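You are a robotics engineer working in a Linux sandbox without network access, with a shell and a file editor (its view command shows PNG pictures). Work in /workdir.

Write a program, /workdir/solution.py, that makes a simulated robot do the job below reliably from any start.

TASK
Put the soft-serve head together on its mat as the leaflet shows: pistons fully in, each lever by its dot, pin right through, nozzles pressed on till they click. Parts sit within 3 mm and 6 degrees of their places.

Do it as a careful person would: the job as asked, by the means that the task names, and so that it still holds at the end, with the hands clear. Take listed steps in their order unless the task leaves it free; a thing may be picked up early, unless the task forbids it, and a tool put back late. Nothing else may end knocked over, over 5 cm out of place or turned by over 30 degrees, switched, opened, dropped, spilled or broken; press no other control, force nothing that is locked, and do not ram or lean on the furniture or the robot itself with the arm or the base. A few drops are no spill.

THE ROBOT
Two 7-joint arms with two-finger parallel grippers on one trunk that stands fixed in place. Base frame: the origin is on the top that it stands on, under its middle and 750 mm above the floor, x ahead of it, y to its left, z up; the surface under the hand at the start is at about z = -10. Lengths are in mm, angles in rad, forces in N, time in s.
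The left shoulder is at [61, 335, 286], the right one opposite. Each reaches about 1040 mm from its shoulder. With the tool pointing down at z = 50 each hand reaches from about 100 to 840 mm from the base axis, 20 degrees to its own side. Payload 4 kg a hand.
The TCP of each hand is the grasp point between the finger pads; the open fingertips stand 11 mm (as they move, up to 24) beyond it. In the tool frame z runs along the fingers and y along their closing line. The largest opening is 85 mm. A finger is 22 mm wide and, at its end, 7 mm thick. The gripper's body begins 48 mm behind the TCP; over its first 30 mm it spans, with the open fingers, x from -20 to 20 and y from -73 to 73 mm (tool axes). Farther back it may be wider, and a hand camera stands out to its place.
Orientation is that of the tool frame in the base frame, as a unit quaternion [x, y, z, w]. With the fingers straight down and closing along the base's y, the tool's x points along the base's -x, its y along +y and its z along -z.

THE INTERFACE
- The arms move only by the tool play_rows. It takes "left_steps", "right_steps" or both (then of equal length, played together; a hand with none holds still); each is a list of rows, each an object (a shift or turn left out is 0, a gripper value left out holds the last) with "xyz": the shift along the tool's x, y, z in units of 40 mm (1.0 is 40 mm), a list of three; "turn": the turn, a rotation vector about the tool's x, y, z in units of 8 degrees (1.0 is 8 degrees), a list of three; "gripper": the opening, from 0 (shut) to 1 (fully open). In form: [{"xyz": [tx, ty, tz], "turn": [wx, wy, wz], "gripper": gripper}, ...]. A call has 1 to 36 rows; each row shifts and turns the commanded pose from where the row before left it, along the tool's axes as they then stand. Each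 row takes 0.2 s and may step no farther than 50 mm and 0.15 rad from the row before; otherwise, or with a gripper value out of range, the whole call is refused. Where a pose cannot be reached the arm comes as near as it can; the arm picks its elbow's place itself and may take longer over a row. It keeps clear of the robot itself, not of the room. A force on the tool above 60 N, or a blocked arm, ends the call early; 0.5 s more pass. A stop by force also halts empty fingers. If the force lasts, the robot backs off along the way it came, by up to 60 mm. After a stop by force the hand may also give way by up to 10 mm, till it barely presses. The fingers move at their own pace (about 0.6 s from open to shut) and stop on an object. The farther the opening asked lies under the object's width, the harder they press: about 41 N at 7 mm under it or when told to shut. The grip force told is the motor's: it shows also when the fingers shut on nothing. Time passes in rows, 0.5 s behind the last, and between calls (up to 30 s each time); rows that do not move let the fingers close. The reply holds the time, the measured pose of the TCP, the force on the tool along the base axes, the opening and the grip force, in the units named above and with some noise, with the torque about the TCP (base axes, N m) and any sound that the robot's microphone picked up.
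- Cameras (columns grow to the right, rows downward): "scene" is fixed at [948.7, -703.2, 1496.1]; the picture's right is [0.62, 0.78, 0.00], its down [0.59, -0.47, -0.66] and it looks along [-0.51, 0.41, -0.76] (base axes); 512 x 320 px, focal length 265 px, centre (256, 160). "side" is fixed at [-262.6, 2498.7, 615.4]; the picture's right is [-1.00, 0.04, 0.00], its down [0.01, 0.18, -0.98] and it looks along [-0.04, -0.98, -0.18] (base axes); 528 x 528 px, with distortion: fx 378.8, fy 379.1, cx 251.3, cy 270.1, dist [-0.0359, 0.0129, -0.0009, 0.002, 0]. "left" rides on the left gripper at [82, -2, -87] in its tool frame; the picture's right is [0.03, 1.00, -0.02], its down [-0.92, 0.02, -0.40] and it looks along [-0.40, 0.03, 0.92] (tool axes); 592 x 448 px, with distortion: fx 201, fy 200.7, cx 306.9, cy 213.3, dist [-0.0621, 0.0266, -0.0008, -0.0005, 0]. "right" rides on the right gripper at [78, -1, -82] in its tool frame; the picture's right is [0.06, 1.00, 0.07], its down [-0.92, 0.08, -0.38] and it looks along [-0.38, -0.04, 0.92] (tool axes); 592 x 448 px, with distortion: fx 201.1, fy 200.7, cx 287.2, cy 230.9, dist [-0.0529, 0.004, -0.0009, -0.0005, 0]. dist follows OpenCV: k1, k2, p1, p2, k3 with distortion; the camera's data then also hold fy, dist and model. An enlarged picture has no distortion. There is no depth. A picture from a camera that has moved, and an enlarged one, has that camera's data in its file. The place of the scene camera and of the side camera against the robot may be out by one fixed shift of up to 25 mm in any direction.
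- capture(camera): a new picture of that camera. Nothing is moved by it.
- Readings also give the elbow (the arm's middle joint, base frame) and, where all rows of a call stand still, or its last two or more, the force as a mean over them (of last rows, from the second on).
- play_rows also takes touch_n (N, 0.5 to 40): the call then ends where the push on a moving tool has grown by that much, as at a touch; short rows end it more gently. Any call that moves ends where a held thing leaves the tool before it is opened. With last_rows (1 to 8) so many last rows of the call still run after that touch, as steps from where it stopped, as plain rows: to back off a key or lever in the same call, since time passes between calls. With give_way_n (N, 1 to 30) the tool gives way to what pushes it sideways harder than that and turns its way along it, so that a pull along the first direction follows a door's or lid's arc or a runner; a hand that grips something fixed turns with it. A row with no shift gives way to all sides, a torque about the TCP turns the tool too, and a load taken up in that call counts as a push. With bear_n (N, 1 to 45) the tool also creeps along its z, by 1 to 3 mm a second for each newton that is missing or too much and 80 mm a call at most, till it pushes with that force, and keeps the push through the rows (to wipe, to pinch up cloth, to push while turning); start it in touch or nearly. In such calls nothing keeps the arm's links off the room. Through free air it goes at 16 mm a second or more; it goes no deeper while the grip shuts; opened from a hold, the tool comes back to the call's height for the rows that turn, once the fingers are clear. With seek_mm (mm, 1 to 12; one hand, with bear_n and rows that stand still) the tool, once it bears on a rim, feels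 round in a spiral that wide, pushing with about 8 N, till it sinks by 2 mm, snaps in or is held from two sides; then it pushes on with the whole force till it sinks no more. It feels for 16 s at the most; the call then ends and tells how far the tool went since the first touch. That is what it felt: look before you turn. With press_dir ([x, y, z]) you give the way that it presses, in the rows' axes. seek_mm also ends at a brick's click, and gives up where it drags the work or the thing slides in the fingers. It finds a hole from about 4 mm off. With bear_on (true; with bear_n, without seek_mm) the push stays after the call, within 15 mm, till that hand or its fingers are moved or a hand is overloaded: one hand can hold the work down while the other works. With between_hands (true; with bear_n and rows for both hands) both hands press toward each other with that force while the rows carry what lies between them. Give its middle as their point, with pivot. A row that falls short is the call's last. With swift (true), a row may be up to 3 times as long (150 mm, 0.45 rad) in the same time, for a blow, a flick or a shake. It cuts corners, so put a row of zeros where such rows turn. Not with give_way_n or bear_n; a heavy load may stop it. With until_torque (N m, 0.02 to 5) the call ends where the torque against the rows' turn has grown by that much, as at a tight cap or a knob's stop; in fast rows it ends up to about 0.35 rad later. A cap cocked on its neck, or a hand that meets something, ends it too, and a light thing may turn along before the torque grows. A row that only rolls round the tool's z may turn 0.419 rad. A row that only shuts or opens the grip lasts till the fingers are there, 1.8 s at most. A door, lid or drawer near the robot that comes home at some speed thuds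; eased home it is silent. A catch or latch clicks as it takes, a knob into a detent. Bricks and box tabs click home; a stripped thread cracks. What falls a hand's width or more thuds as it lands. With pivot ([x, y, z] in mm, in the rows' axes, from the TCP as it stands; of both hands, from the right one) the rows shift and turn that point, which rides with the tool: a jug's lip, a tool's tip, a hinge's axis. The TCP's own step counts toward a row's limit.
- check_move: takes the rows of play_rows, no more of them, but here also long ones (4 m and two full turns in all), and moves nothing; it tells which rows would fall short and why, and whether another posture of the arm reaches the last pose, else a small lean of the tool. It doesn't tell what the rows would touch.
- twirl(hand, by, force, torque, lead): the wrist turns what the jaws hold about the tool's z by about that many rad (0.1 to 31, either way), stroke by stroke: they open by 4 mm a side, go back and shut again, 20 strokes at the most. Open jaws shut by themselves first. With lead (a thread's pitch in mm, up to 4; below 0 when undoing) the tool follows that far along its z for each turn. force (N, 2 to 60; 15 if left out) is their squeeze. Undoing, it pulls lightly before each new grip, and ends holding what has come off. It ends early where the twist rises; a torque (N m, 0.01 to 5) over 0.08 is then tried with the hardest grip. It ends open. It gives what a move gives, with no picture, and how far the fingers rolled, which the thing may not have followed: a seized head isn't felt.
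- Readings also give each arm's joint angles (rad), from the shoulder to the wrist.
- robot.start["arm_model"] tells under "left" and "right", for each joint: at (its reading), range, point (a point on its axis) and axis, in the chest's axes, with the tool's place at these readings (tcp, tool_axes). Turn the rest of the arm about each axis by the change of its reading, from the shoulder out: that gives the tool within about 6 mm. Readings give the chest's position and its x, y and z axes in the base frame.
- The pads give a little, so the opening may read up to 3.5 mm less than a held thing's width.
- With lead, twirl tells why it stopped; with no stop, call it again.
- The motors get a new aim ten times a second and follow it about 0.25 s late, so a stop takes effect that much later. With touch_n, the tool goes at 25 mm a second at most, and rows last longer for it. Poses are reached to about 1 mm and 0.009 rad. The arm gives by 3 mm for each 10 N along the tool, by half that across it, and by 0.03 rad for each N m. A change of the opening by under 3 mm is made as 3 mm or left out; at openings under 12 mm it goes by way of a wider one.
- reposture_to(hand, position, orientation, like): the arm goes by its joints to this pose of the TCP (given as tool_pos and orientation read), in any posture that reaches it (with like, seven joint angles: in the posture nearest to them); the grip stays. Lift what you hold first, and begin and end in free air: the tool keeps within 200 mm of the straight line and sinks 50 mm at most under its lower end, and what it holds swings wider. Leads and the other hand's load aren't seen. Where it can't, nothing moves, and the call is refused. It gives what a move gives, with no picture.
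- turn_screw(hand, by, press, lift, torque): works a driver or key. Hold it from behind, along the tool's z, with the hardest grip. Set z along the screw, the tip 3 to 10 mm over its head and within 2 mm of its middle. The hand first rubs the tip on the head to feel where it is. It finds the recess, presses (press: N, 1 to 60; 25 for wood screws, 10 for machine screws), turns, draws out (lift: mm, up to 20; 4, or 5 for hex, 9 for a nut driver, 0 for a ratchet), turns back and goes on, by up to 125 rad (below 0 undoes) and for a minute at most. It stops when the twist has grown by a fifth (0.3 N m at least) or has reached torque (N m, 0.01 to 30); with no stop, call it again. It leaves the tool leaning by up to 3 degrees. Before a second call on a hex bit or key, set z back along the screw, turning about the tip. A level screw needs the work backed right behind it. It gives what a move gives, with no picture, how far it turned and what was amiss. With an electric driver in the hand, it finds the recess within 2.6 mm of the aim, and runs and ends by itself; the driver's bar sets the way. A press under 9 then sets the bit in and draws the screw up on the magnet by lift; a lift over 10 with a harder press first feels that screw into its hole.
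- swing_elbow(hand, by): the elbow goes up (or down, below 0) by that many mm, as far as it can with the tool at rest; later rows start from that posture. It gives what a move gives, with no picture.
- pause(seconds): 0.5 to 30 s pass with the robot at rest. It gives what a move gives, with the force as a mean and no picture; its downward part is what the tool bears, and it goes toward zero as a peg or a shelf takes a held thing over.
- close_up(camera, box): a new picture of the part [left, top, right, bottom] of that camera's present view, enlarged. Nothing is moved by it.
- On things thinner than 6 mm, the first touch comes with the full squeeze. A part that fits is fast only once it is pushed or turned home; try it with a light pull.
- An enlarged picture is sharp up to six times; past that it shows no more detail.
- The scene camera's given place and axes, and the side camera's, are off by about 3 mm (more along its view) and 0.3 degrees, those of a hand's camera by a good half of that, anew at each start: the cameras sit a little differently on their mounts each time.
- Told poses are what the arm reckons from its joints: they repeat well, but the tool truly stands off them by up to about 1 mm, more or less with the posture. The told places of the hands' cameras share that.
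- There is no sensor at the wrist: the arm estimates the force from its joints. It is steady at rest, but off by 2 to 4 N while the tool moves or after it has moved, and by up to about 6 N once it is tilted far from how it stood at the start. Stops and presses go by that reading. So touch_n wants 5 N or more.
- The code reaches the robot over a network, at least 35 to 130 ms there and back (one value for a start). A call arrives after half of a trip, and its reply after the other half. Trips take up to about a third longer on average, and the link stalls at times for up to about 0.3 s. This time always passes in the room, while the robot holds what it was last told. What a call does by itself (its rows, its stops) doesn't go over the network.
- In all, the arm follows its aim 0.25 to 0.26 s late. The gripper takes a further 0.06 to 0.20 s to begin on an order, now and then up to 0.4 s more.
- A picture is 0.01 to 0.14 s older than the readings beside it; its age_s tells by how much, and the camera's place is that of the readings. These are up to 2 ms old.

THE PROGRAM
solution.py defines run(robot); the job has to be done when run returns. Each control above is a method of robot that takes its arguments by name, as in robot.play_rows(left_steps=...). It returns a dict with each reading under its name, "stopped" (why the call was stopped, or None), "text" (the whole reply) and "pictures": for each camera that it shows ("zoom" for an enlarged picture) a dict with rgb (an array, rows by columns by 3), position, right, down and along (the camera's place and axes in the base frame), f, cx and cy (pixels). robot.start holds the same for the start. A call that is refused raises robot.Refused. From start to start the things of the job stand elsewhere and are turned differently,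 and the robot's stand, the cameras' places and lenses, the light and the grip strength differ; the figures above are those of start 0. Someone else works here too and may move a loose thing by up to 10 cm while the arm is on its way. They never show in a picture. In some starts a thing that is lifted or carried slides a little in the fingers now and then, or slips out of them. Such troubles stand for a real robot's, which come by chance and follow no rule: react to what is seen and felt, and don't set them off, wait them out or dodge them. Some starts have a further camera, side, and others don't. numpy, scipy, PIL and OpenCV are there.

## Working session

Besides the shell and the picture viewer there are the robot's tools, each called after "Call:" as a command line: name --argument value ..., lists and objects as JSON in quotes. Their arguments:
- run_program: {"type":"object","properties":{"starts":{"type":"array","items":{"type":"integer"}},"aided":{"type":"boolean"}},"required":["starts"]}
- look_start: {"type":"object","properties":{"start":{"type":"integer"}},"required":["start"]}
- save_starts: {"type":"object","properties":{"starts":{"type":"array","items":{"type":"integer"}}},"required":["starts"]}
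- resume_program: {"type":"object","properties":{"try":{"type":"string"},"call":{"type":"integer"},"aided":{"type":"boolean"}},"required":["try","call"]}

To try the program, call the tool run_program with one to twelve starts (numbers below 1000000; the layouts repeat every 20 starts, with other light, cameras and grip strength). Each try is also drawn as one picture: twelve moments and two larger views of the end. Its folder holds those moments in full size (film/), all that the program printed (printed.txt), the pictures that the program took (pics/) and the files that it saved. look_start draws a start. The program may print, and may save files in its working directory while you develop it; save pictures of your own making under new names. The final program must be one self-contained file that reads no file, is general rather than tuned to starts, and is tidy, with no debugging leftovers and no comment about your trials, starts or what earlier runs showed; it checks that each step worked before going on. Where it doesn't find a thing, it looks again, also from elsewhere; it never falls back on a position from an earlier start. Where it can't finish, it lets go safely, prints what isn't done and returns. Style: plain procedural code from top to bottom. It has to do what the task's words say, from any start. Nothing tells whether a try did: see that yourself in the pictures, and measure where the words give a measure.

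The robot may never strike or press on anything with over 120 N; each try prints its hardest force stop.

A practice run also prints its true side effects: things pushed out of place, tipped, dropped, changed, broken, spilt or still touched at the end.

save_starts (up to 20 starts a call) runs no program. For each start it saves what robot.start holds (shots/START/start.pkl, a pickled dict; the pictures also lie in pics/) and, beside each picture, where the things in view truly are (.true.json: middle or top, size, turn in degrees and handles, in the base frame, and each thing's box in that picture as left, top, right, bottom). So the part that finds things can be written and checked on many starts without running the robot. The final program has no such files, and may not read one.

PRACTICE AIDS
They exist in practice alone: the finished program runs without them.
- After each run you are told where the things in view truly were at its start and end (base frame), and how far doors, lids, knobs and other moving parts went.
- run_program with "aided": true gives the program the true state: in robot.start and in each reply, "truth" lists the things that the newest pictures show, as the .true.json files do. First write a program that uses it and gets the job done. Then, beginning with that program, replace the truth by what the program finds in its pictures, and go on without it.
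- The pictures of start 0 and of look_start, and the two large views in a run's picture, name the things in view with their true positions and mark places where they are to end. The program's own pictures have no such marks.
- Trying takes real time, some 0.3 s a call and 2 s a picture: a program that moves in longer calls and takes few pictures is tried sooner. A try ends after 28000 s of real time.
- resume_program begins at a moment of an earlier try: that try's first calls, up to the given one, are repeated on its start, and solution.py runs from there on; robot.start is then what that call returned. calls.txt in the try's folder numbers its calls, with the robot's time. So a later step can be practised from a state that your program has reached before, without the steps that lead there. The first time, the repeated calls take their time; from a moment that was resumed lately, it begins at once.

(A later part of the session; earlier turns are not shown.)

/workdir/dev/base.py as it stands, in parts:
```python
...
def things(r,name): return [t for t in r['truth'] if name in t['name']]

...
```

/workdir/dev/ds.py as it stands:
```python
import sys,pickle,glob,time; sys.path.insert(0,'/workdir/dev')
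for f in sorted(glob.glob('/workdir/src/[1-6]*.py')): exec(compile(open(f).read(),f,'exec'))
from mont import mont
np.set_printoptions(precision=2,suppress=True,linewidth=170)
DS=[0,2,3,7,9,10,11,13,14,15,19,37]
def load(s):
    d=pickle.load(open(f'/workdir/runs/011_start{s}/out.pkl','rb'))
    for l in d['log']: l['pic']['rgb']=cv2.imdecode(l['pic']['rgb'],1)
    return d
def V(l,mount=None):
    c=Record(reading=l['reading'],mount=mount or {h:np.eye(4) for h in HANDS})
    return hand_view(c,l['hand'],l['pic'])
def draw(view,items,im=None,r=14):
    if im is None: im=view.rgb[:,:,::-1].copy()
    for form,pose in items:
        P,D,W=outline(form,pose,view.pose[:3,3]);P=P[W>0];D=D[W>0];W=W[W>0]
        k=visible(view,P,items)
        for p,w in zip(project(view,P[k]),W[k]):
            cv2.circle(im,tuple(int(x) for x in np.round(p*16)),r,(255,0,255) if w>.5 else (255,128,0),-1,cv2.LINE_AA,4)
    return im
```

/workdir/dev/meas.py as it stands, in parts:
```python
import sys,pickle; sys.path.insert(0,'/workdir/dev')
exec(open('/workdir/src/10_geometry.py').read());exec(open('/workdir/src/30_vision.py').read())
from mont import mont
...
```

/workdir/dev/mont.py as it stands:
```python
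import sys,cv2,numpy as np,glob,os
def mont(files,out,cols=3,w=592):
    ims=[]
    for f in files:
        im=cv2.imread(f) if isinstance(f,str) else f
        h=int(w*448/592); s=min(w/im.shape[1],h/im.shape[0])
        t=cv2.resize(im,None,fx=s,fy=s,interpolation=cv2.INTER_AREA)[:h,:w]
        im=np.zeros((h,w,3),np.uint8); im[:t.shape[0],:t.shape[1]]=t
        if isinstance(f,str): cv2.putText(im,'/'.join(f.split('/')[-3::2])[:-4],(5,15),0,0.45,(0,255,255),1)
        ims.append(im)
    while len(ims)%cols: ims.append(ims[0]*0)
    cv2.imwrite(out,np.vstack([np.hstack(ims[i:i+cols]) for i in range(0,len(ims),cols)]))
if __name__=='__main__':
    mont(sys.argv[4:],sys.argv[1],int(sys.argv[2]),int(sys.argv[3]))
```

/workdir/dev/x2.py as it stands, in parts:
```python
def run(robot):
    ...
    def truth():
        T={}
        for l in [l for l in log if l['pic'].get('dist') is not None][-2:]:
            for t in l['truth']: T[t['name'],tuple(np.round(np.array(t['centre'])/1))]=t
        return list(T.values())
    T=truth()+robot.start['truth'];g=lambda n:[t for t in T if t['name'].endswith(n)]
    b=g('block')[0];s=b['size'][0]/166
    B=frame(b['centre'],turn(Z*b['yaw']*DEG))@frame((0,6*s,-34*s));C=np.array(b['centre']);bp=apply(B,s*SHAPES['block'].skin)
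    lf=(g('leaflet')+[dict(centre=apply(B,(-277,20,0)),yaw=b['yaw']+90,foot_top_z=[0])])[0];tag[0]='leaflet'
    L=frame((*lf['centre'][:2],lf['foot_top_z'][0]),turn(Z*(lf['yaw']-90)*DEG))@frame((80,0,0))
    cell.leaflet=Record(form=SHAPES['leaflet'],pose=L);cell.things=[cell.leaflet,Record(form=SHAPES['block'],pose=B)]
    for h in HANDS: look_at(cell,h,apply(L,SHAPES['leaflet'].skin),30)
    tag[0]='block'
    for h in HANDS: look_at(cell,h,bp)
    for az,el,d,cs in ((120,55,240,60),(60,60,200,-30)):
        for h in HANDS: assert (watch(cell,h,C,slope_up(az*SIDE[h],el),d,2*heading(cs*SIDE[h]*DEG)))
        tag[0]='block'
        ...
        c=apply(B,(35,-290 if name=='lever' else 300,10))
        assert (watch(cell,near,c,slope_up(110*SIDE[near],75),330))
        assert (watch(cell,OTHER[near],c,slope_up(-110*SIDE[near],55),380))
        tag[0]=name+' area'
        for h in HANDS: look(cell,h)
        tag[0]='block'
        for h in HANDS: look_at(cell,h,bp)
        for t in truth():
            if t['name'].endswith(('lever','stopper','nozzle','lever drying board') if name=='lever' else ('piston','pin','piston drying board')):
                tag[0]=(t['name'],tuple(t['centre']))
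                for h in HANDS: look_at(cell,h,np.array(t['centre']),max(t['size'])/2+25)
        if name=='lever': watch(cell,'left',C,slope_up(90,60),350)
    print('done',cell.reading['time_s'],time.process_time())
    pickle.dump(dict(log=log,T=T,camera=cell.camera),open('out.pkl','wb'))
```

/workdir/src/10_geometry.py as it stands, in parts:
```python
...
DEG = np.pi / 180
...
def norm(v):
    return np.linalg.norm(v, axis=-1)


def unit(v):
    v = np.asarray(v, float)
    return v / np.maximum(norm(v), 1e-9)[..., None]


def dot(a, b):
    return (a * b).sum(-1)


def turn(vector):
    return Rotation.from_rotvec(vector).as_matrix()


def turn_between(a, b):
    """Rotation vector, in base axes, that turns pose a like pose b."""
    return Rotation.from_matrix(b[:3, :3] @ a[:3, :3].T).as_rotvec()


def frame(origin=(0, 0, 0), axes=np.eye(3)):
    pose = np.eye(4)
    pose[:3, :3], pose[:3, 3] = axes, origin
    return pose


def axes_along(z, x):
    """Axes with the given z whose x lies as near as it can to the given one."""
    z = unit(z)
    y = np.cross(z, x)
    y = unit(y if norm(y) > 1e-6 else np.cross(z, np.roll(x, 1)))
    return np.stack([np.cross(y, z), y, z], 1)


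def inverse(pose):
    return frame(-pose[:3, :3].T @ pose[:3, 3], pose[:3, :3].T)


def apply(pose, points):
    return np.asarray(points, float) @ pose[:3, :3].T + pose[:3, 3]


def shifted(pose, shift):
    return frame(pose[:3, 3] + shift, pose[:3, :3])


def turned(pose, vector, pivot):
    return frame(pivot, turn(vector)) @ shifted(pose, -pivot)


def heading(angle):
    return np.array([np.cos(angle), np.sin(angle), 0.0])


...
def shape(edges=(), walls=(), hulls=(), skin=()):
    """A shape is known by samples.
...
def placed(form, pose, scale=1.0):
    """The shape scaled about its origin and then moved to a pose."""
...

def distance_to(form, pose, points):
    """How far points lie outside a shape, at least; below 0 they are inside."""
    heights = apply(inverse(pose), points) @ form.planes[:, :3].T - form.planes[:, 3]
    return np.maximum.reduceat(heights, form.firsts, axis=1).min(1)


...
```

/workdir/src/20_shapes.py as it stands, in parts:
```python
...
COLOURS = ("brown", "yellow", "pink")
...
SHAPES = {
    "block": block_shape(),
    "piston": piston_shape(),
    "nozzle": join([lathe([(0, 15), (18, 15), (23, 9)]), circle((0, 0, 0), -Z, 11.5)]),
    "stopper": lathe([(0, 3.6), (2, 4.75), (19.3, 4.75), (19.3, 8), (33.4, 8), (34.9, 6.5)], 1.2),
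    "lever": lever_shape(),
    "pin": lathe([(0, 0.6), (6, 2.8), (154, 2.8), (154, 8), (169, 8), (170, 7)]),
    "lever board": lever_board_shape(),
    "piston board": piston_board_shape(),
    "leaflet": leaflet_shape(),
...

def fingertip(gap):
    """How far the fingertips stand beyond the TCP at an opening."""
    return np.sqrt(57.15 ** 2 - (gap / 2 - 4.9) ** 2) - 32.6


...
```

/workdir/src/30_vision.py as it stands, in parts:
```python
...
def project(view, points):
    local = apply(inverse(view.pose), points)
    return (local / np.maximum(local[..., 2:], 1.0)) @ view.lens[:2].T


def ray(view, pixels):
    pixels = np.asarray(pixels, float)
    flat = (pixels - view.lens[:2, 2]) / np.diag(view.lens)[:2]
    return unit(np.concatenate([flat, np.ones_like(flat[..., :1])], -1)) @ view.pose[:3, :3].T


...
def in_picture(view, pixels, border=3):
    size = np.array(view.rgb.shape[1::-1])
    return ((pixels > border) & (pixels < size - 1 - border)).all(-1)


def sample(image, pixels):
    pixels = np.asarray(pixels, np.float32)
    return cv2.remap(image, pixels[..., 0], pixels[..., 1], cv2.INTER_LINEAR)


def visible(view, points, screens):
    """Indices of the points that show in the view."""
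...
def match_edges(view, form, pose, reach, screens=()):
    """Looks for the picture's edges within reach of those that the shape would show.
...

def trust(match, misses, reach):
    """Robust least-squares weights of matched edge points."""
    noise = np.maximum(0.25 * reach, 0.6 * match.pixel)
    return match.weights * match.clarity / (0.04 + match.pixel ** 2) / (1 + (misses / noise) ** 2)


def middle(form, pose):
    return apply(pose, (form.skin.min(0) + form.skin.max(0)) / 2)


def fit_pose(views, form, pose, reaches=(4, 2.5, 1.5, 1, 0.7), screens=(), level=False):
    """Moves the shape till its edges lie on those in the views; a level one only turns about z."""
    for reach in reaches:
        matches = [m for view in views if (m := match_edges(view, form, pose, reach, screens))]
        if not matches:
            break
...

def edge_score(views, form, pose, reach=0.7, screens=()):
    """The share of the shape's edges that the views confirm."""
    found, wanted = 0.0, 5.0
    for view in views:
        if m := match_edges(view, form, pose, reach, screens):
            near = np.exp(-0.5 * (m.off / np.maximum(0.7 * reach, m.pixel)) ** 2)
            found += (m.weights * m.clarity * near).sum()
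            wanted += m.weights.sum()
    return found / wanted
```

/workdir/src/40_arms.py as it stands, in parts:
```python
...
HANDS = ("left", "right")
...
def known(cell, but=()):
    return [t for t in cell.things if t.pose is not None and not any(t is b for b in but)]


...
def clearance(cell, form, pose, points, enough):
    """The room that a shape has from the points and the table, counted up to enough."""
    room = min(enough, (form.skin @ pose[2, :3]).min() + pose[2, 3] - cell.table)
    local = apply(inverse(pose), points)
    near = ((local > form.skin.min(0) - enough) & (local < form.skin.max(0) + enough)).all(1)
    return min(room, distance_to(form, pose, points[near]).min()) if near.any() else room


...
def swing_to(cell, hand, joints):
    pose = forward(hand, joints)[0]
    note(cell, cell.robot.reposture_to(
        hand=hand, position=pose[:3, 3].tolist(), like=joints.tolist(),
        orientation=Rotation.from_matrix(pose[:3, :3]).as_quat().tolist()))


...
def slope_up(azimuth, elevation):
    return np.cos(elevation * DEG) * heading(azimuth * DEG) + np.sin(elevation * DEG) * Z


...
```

```bash
cd /workdir && cat > src/50_finding.py <<'E'
# ---------------------------------------------------------------- colours
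# A tint is log(red / green), log(blue / green) and log brightness, against the table top.

TINTS = {
    "brown": ((0.47, -0.30, -0.65), (0.18, 0.27, 0.32)),
    "yellow": ((0.06, -0.90, 0.10), (0.15, 0.38, 0.35)),
    "pink": ((0.52, 0.15, 0.05), (0.20, 0.18, 0.35)),
    "blue": ((-0.50, 0.55, -0.30), (0.28, 0.25, 0.40)),
    "black": ((0.04, -0.06, -1.20), (0.15, 0.17, 0.50)),
    "green": ((-0.33, -0.14, -0.25), (0.12, 0.15, 0.45)),
    "white": ((-0.02, -0.05, 0.60), (0.13, 0.15, 0.28)),
    "steel": ((0.02, -0.10, 0.00), (0.16, 0.20, 0.70)),
}


def tint_of(rgb):
    mix = np.float32([[1, 0, 1 / 3], [-1, -1, 1 / 3], [0, 1, 1 / 3]])
    return np.log(rgb.astype(np.float32) + 4) @ mix


def level_grid(centre, radius, spacing, height):
    ticks = np.arange(-radius, radius + 1, spacing)
    xs, ys = np.meshgrid(centre[0] + ticks, centre[1] + ticks)
    return np.stack([xs, ys, np.full(xs.shape, float(height))], -1)


def look_round(cell, hand):
    """A whole view, with the table top's tint and a mask of where the hands don't block it."""
    view = look(cell, hand)
    rows, columns = view.rgb.shape[:2]
    pixels = np.stack(np.meshgrid(np.arange(4, columns, 8), np.arange(4, rows, 8)), -1)
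    free = np.zeros(pixels.shape[:2], np.uint8)
    free.flat[visible(view, view.pose[:3, 3] + 900 * ray(view, pixels).reshape(-1, 3), [])] = 1
    free = cv2.resize(free, (columns, rows)) * (view.rgb.max(2) > 0)
    view.free = cv2.erode(free, np.ones((5, 5))).astype(np.float32)
    spots = project(view, level_grid((600, 0), 560, 28, cell.table)[:, 10:-10])
    tints = tint_of(sample(view.rgb, spots))[sample(view.free, spots) > 0.9]
    usual = np.float32([0.08, -0.07, 4.95])
    crowd = np.exp(-0.5 * norm((tints[:, None] - tints) / (0.04, 0.04, 0.2)) ** 2).sum(1)
    crowd *= np.exp(-0.5 * norm((tints - usual) / (0.15, 0.15, 0.4)) ** 2)
    view.grey = tints[crowd.argmax()] if len(tints) else usual
    return view


def likeness(view, rgb, colour):
    centre, spread = np.float32(TINTS[colour])
    return np.exp(-0.5 * norm((tint_of(rgb) - view.grey - centre) / spread) ** 2)


# ---------------------------------------------------------------- finding the big things

def rectangle(half_x, half_y, z):
    along = np.linspace(-1, 1, 7)[:-1]
    side = np.c_[along, np.ones(6)]
    corners = np.vstack([side, -side, side[:, ::-1] * [1, -1], side[:, ::-1] * [-1, 1]])
    return np.c_[corners * [half_x, half_y], np.full(24, z)]


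SHEET = frame(axes=turn(-27 * DEG * Y)) @ frame(148 * Z, axes_along(X, Y))
PATCHES = {
    "block": [(rectangle(66, 22, 50), "white", 1), (rectangle(104, 88, 0), "black", 1)],
    "lever board": [(rectangle(118, 98, 9), "green", 1), (rectangle(145, 125, 0), "green", -1)],
    "piston board": [(rectangle(118, 88, 9), "green", 1), (rectangle(145, 115, 0), "green", -1)],
    "leaflet": [(apply(SHEET, rectangle(195, 133, 0)), "white", 1.5),
                (apply(SHEET, rectangle(226, 164, 0)), "white", -1)],
}


def level_guesses(cell, thing, views, around, radius):
    """Poses on the table at which the views show the thing's colours, the likeliest first."""
    places = level_grid(around, radius, 12, cell.table).reshape(-1, 3)
    turns = [turn(angle * DEG * Z) for angle in range(0, 360, 9)]
    scores = np.zeros((len(turns), len(places)))
    for view, (points, colour, weight) in itertools.product(views, PATCHES[thing.kind]):
        evidence = cv2.blur((likeness(view, view.rgb, colour) - 0.35) * view.free, (3, 3))
        local = np.float32(apply(inverse(view.pose), places) @ view.lens.T)
        for score, axes in zip(scores, turns):
            offsets = thing.scale * points @ axes.T @ view.pose[:3, :3] @ view.lens.T
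            rays = local[:, None] + np.float32(offsets)
            score += weight * sample(evidence, rays[..., :2] / np.maximum(rays[..., 2:], 1)).mean(1)
    best = scores.max(1)
    peaks = np.flatnonzero((best >= np.roll(best, 1)) & (best >= np.roll(best, -1)))
    return [frame(places[scores[i].argmax()], turns[i])
            for i in peaks[np.argsort(-best[peaks])][:4] if best[i] > 0.7 * best.max()]


def find_level(cell, thing, views, around, radius):
    """Finds a big thing that stands level on the table. Tells if it did."""
    poses = [fit_pose(views, thing.form, guess, (14, 10, 7, 5, 3, 2), level=True)
             for guess in level_guesses(cell, thing, views, around, radius)]
    scores = [edge_score(views, thing.form, pose, 2) for pose in poses]
    if max(scores, default=0) < 0.25:
        return False
    thing.pose = poses[np.argmax(scores)]
    return True


def calibrate(cell, views):
    """Fits the block's pose and size, and how the cameras sit on the hands, to views of it.

    The unknowns: the block's shift, turn and growth, each camera's shift and turn on its
    mount, and a small shift of each view for what the arm doesn't know of its own place.
    """
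    block = cell.block
    stiffness = np.r_[[0.1] * 5, ([12] * 3 + [2.5e6] * 3) * 2, [250] * 3 * len(views)]
    total = np.zeros(len(stiffness))
    for reach in (10, 8, 6, 4, 3, 2, 1.5, 1, 0.7, 0.7):
        matches, slopes = [], []
        for i, view in enumerate(views):
            if m := match_edges(view, block.form, block.pose, reach):
                slope = np.zeros((len(m.off), len(total)))
                arms, axes = m.points - block.pose[:3, 3], view.pose[:3, :3]
                slope[:, :5] = np.c_[m.sideways, np.cross(arms, m.sideways)[:, 2], dot(arms, m.sideways)]
                swings = np.cross(m.points - view.pose[:3, 3], m.sideways)
                first = 5 + 6 * HANDS.index(view.hand)
                slope[:, first:first + 6] = -np.c_[m.sideways @ axes, swings @ axes]
                slope[:, 17 + 3 * i:20 + 3 * i] = -m.sideways
                matches.append(m)
                slopes.append(slope)
        step = best_step(matches, slopes, reach, stiffness, -total)
        total[5:] += step[5:]
        block.pose = shifted(turned(block.pose, step[3] * Z, block.pose[:3, 3]), step[:3])
        resize(block, block.scale * (1 + step[4]))
        for hand, mount in zip(HANDS, total[5:17].reshape(2, 6)):
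            cell.mount[hand] = frame(mount[:3], turn(mount[3:]))
        for view, slack in zip(views, total[17:].reshape(-1, 3)):
            view.pose = shifted(view.told @ cell.mount[view.hand], slack)


# ---------------------------------------------------------------- finding the parts

BLOBS = {  # length and width of a part's coloured stretch, and the height of its middle on the part
    "piston": (90, 20, 46), "nozzle": (26, 24, 11), "stopper": (20, 14, 23),
    "lever": (38, 16, 54), "pin": (166, 7, 87),
}


def bar(length, width, angle, size):
    """A mask of a turned rectangle, on a grid of 2 mm."""
    local = level_grid((0, 0), size, 2, 0) @ turn(angle * Z)
    inside = np.clip(((length / 2, width / 2) - np.abs(local[..., :2])) / 2 + 0.5, 0, 1)
    return np.float32(inside.prod(-1))


def blobs(cell, view, part, around, radius):
    """Places and headings, just over the table, where the view shows something like the part."""
    length, width, _ = part.scale * np.array(BLOBS[part.kind])
    unclaimed = view.free.copy()
    for thing in known(cell):
        share = 0 if thing.colour == part.colour else {"block": 0.5, "leaflet": 0.2}.get(thing.kind, 1)
        pixels = project(view, apply(thing.pose, thing.form.skin))
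        pixels = pixels[in_picture(view, pixels, -300)]
        if share < 1 and len(pixels):
            cover = cv2.fillConvexPoly(np.ones_like(unclaimed), cv2.convexHull(np.int32(pixels)), share)
            unclaimed *= cv2.erode(cover, np.ones((3, 3)))
    grid = level_grid(around, radius, 2, cell.table + 20)
    pixels = project(view, grid)
    plan = sample(view.rgb, pixels)
    oddness = norm(tint_of(plan) - tint_of(cv2.medianBlur(plan, 2 * int(width) + 1))) ** 2
    evidence = likeness(view, plan, part.colour) * oddness / (oddness + 0.015) * sample(unclaimed, pixels)
    angles = np.linspace(0, np.pi, int(6 + 2.5 * length / width), endpoint=False)
    size = 2 * int((length + width) / 4 + 8)
    responses = []
    for angle in angles:
        core = bar(length, width, angle, size)
        rim = bar(length + 16, width + 16, angle, size) - bar(length + 4, width + 4, angle, size)
        responses.append(cv2.filter2D(evidence, -1, core / core.sum() - rim / rim.sum()))
    response, which = np.max(responses, 0), np.argmax(responses, 0)
    floor = max(0.1, 0.4 * response.max())
    while response.max() > floor:
        at = np.unravel_index(response.argmax(), response.shape)
        yield grid[at], heading(angles[which[at]])
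        local = np.abs((grid - grid[at]) @ turn(angles[which[at]] * Z))
        response[(local[..., 0] < 0.9 * length) & (local[..., 1] < width + 4)] = 0


def meeting(first, second):
    """Where the rays of two sightings come nearest, and how near."""
    eyes = [sighting.view.pose[:3, 3] for sighting in (first, second)]
    runs = np.linalg.lstsq(np.c_[first.ray, -second.ray], eyes[1] - eyes[0])[0]
    one, other = eyes[0] + runs[0] * first.ray, eyes[1] + runs[1] * second.ray
    return (one + other) / 2, norm(one - other)


def part_guesses(cell, part, centre, sightings):
    """The ways in which a part may lie with its coloured stretch at the centre."""
    length, width, height = part.scale * np.array(BLOBS[part.kind])
    if length > 2 * width:
        axes = [Z] + [turn(angle * DEG * unit(np.cross(s.along, s.ray))) @ s.along
                      for s in sightings for angle in range(0, 360, 12)]
    else:
        axes = [Z, -Z] + [slope_up(a, e) for e in range(-60, 61, 20) for a in range(0, 360, 15 + abs(e) // 4)]
    rolls = range(0, 360, 30 if part.kind == "lever" else 360)
    slides = [0] if part.kind == "lever" else (2 + length / 25) * np.arange(-1.5, 2)
    poses = [frame(centre, axes_along(axis, Z) @ turn(roll * DEG * Z)) @ frame((slide - height) * Z)
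             for axis in axes for roll in rolls for slide in slides]
    return [pose for pose in poses if -9 < lowest(part.form, pose) - cell.table < 90]


def best_fit(views, form, poses, screens):
    """Fits ever fewer of the guessed poses ever more closely. Gives the best one and its score."""
    for keep, reaches in ((70, (5, 4)), (20, (3, 2)), (6, (1.5, 1, 0.7))):
        poses.sort(key=lambda pose: -edge_score(views, form, pose, reaches[0]))
        poses = [fit_pose(views, form, pose, reaches, screens * (keep < 10)) for pose in poses[:keep]]
    scores = [edge_score(views, form, pose, 0.7, screens) for pose in poses]
    return (poses[np.argmax(scores)], max(scores)) if poses else (None, 0)


def screens_near(cell, place, but=()):
    return [(t.form, t.pose) for t in known(cell, but) if distance_to(t.form, t.pose, [place])[0] < 90]


def recognise(cell, part, sightings):
    """Gives the part its pose if two sightings show it. Tells if they do."""
    centre, miss = meeting(*sightings)
    apart = norm(sightings[0].ray - sightings[1].ray)
    taken = [distance_to(t.form, t.pose, [centre])[0] < 2 for t in known(cell) if t.kind == part.kind]
    if miss > 9 + BLOBS[part.kind][0] / 15 or apart < 0.2 or not -8 < centre[2] - cell.table < 140 or any(taken):
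        return False
    pose, score = best_fit([s.view for s in sightings], part.form,
                           part_guesses(cell, part, centre, sightings), screens_near(cell, centre))
    part.score = score
    if score > SURE[part.kind]:
        part.pose = pose
    return part.pose is not None


E
python - <<'E'
p='src/30_vision.py';s=open(p).read()
i=s.index("def trust(");j=s.index("def edge_score(")
s=s[:i]+'''def best_step(matches, slopes, reach, stiffness, rest=0.0):
    """Robust least squares: the change of the unknowns that brings the matched edges together."""
    step = np.zeros(len(stiffness))
    for _ in range(4):
        left, right = np.diag(stiffness), np.multiply(stiffness, rest)
        for m, slope in zip(matches, slopes):
            misses = (m.off - slope @ step) / np.maximum(0.25 * reach, 0.6 * m.pixel)
            weighted = slope.T * m.weights * m.clarity / (0.04 + m.pixel ** 2) / (1 + misses ** 2)
            left, right = left + weighted @ slope, right + weighted @ m.off
        step = np.linalg.solve(left, right)
    return step


def fit_pose(views, form, pose, reaches=(4, 2.5, 1.5, 1, 0.7), screens=(), level=False):
    """Moves the shape till its edges lie on those in the views; a level one only turns about z."""
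    tilt = 1e12 if level else 300
    for reach in reaches:
        matches = [m for view in views if (m := match_edges(view, form, pose, reach, screens))]
        centre = middle(form, pose)
        slopes = [np.c_[m.sideways, np.cross(m.points - centre, m.sideways)] for m in matches]
        step = best_step(matches, slopes, reach, [0.3, 0.3, 0.3, tilt, tilt, 300])
        pose = shifted(turned(pose, step[3:], centre), step[:3])
    return pose


'''+s[j:]
open(p,'w').write(s)
p='src/10_geometry.py';s=open(p).read()
s=s.replace('''def distance_to(''','''def middle(form, pose):
    return apply(pose, (form.skin.min(0) + form.skin.max(0)) / 2)


def lowest(form, pose):
    return (form.skin @ pose[2, :3]).min() + pose[2, 3]


def distance_to(''')
open(p,'w').write(s)
p='src/40_arms.py';s=open(p).read()
s=s.replace("(form.skin @ pose[2, :3]).min() + pose[2, 3] - cell.table","lowest(form, pose) - cell.table")
open(p,'w').write(s)
p='src/20_shapes.py';s=open(p).read()
s=s.replace('''def fingertip(''','''SURE = {"piston": 0.3, "nozzle": 0.3, "stopper": 0.3, "lever": 0.3, "pin": 0.3}


def new_thing(kind, colour=None):
    return Record(kind=kind, colour=colour, scale=1.0, form=SHAPES[kind], pose=None, seat=None, in_hand=None)


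def resize(thing, scale):
    thing.scale, thing.form = scale, placed(SHAPES[thing.kind], np.eye(4), scale)


def fingertip(''')
open(p,'w').write(s)
E
cat > dev/t_find.py <<'E'
exec(open('/workdir/dev/ds.py').read())
def run(s,show=None):
    global look
    d=load(s);log=d['log'];allT=[t for l in log for t in (l['truth'] or [])]+d['T'];t0=time.process_time()
    g=lambda n:[t for t in allT if t['name'].endswith(n)]
    b=g('block')[0];sc=b['size'][0]/166
    B=frame(b['centre'],turn(Z*b['yaw']*DEG))@frame((0,6*sc,-34*sc))
    cell=Record(table=-7,mount={h:np.eye(4) for h in HANDS},block=new_thing('block'),leaflet=new_thing('leaflet'));cell.things=[cell.block,cell.leaflet]
    def LR(tag):
        global look
        out=[]
        for l in log:
            if l['tag']==tag:
                look=lambda c,h:V(l,cell.mount);out.append(look_round(cell,l['hand']))
        return out
    ov=LR('over');gs=level_guesses(cell,cell.block,ov,(570,0),300)
    bv=[V(l) for l in log if l['tag']=='block']
    ps=[fit_pose(bv[:2],cell.block.form,shifted(p,6*Z),(12,9,6,4),level=True) for p in gs];ss=[edge_score(bv[:2],cell.block.form,p,4) for p in ps]
    cell.block.pose=ps[np.argmax(ss)];calibrate(cell,bv[:6]);cell.table=cell.block.pose[2,3]-6*cell.block.scale
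    print(s,'block',np.array(ss),cell.block.pose[:3,3]-B[:3,3],turn_between(B,cell.block.pose)[2]/DEG//.1/10,round(cell.block.scale*166,1),sc*166,[cell.mount[h][:3,3] for h in HANDS],round(edge_score(bv[:6],cell.block.form,cell.block.pose),2))
    ov=LR('over');la=LR('lever area');pa=LR('piston area')
    ok=find_level(cell,cell.leaflet,ov+la+pa,apply(cell.block.pose,(-200,0,0)),240)
    lf=g('leaflet')[0];L=frame((*lf['centre'][:2],lf['foot_top_z'][0]),turn(Z*(lf['yaw']-90)*DEG))
    print('  leaflet',ok and ((inverse(L)@cell.leaflet.pose)[:3,3],turn_between(L,cell.leaflet.pose)/DEG,round(edge_score(ov+la+pa,cell.leaflet.form,cell.leaflet.pose,2),2)),'table',round(cell.table-lf['foot_top_z'][0],1),end=' ')
    for n,vs,y in (('lever',la,-280),('piston',pa,290)):
        t=new_thing(n+' board');resize(t,cell.block.scale);cell.things.append(t)
        ok=find_level(cell,t,ov+vs,apply(cell.block.pose,(0,y,0)),150);tt=g(n+' drying board')
        print(n,ok and (tt and (t.pose[:3,3]-[*tt[0]['centre'][:2],tt[0]['foot_top_z'][0]],round(np.arctan2(t.pose[1,1],t.pose[0,1])/DEG-tt[0]['yaw'])),round(edge_score(ov+vs,t.form,t.pose,2),2)),end=' ')
    print(round(time.process_time()-t0,1));ims=[]
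    for kind,col,n,vs,y in [('piston','white',3,pa,290),('pin','steel',1,pa,290),('nozzle','black',3,la,-290),('stopper','blue',2,la,-290)]+[('lever',c,1,la,-290) for c in COLOURS]:
        parts=[new_thing(kind,col) for _ in range(n)];t0=time.process_time()
        for p in parts: resize(p,cell.block.scale)
        cell.things+=parts;S=[]
        for v in vs:
            S.append([])
            for c,a in itertools.islice(blobs(cell,v,parts[0],apply(cell.block.pose,(30,y,0)),330),n+2):
                r=unit(c-v.pose[:3,3]);zs=[(norm(unit(np.array(l['tag'][1])-v.pose[:3,3])-r),i) for i,l in enumerate(log) if type(l['tag'])==tuple and l['hand']==v.hand and l['tag'][0].endswith(kind if kind!='lever' else col+' lever') and norm(np.array(l['pic']['position'])-v.told[:3,3])<3]
                S[-1].append(Record(ray=r,along=a,view=V(log[min(zs)[1]],cell.mount) if zs and min(zs)[0]<.12 else v))
        out=''
        for pair in sorted(itertools.product(*S),key=lambda p:meeting(*p)[1]):
            todo=[p for p in parts if p.pose is None]
            if todo:
                p=todo[0];p.score=None;ok=recognise(cell,p,pair)
                if p.score is not None:
                    tt=g(kind if kind!='lever' else col+' lever');c=middle(p.form,p.pose) if ok else meeting(*pair)[0];t=min(tt,key=lambda t:norm(c-t['centre']))
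                    out+=f" [{p.score:.2f} e{norm(c-t['centre']):.1f}"+(f" t{np.arccos(p.pose[2,2])/DEG-t['tilt']:.0f}]" if ok else ' NO]')
                    if ok and show and kind in show: ims+=[draw(x.view,[(p.form,p.pose)]) for x in pair]
        print('  ',kind,col,[len(x) for x in S],out,'MISSING'*any(p.pose is None for p in parts),round(time.process_time()-t0,1))
    if ims: mont(ims,'v/a.png',4,400)
for s in (eval(sys.argv[1]) if len(sys.argv)>1 else DS): run(s,sys.argv[2:] )
E
export OMP_NUM_THREADS=1 OPENBLAS_NUM_THREADS=1; python dev/t_find.py "[0,9,14]" 2>&1 | sed 's/np.float64//g;s/array//g'
```

```text
0 block [0.61 0.33] [-0.29 -0.37 -1.27] 0.4 159.7 159.0 [([ 0.21, -1.78,  0.97]), ([ 2.21,  0.12, -1.61])] 0.72
  leaflet (([96.38, -1.21,  2.69]), ([ 0.  ,  0.  , -0.47]), (0.71)) table -0.6 lever ((([ 0.48, -0.26, -2.4 ]), 1), (0.38)) piston ((([ 1.02, -0.53, -1.77]), 0), (0.3)) 2.9
   piston white [3, 4]  [0.71 e1.6 t0] [0.68 e1.5 t0] [0.71 e1.8 t-0]  5.2
   pin steel [3, 3]  [0.47 e5.2 t2]  1.8
   nozzle black [5, 5]  [0.58 e2.8 t1] [0.58 e2.5 t-0] [0.59 e3.0 t1]  3.9
   stopper blue [2, 2]  [0.52 e3.7 t0] [0.66 e3.3 t2]  3.5
   lever brown [1, 1]  [0.46 e2.4 t0]  1.9
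   lever yellow [1, 1]  [0.51 e4.7 t-0]  2.3
   lever pink [1, 1]  [0.56 e1.8 t-0]  3.1
9 block [0.27 0.23] [  1.61 -17.53  -1.95] 0.1 172.5 172.0 [([-0.1 ,  1.24, -0.05]), ([ 0.28, -0.24,  0.46])] 0.12
  leaflet (([92.55,  0.58, -0.43]), ([-0.  , -0.  ,  0.59]), (0.71)) table -1.4 lever ((([ 0.27, -0.44, -1.25]), 0), (0.37)) piston ((([-0.79,  0.9 , -0.63]), 0), (0.29)) 2.5
   piston white [3, 3]  [0.79 e1.2 t1] [0.71 e1.2 t1] [0.52 e1.4 t1]  5.4
   pin steel [3, 3]  [0.24 e158.5 NO] MISSING 1.1
   nozzle black [5, 5]  [0.49 e3.9 t-64] [0.55 e0.9 t-0] [0.55 e1.3 t0]  3.8
   stopper blue [3, 2]  [0.52 e0.9 t-2] [0.45 e4.8 t0]  3.5
   lever brown [1, 1]  [0.54 e2.2 t1]  3.0
   lever yellow [1, 3]  [0.44 e1.6 t-1]  3.0
   lever pink [1, 1]  [0.65 e1.6 t-1]  3.0
14 block [0.44 0.34] [ 0.2  -0.06 -0.88] 0.3 154.6 154.0 [([ 0.13,  0.55, -0.04]), ([-0.24, -0.23, -0.68])] 0.76
  leaflet (([95.83,  0.01,  2.21]), ([-0.  , -0.  ,  0.17]), (0.67)) table -1.0 lever ((([ 0.55, -0.16, -0.99]), 0), (0.35)) piston ((([-0.55,  0.63, -1.96]), 0), (0.32)) 2.6
   piston white [3, 3]  [0.79 e0.7 t-0] [0.77 e1.2 t-0] [0.76 e0.5 t-0]  5.0
   pin steel [3, 3]  [0.44 e1.6 t-2]  1.8
   nozzle black [5, 5]  [0.60 e1.1 t1] [0.63 e0.9 t0] [0.58 e0.8 t1]  3.9
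   stopper blue [3, 2]  [0.52 e1.0 t2] [0.57 e1.1 t0]  3.7
   lever brown [3, 3]  [0.28 e23.2 NO] MISSING 3.2
   lever yellow [1, 1]  [0.57 e0.8 t-0]  3.1
   lever pink [2, 1]  [0.55 e1.4 t-0]  3.2
```

```bash
cd /workdir && export OMP_NUM_THREADS=1 OPENBLAS_NUM_THREADS=1; python - <<'E'
exec(open('dev/ds.py').read())
ims=[]
for s,n in ((9,'pin'),(14,'brown lever'),(9,'nozzle'),(9,'stopper')):
    d=load(s)
    ims+=[V(l).rgb[:,:,::-1] for l in d['log'] if type(l['tag'])==tuple and l['tag'][0].endswith(n)]
ims+=[V(l).rgb[:,:,::-1] for l in d['log'] if l['tag']=='block'][:3]
mont(ims,'v/a.png',5,280)
E
```

```text
(no output)
```

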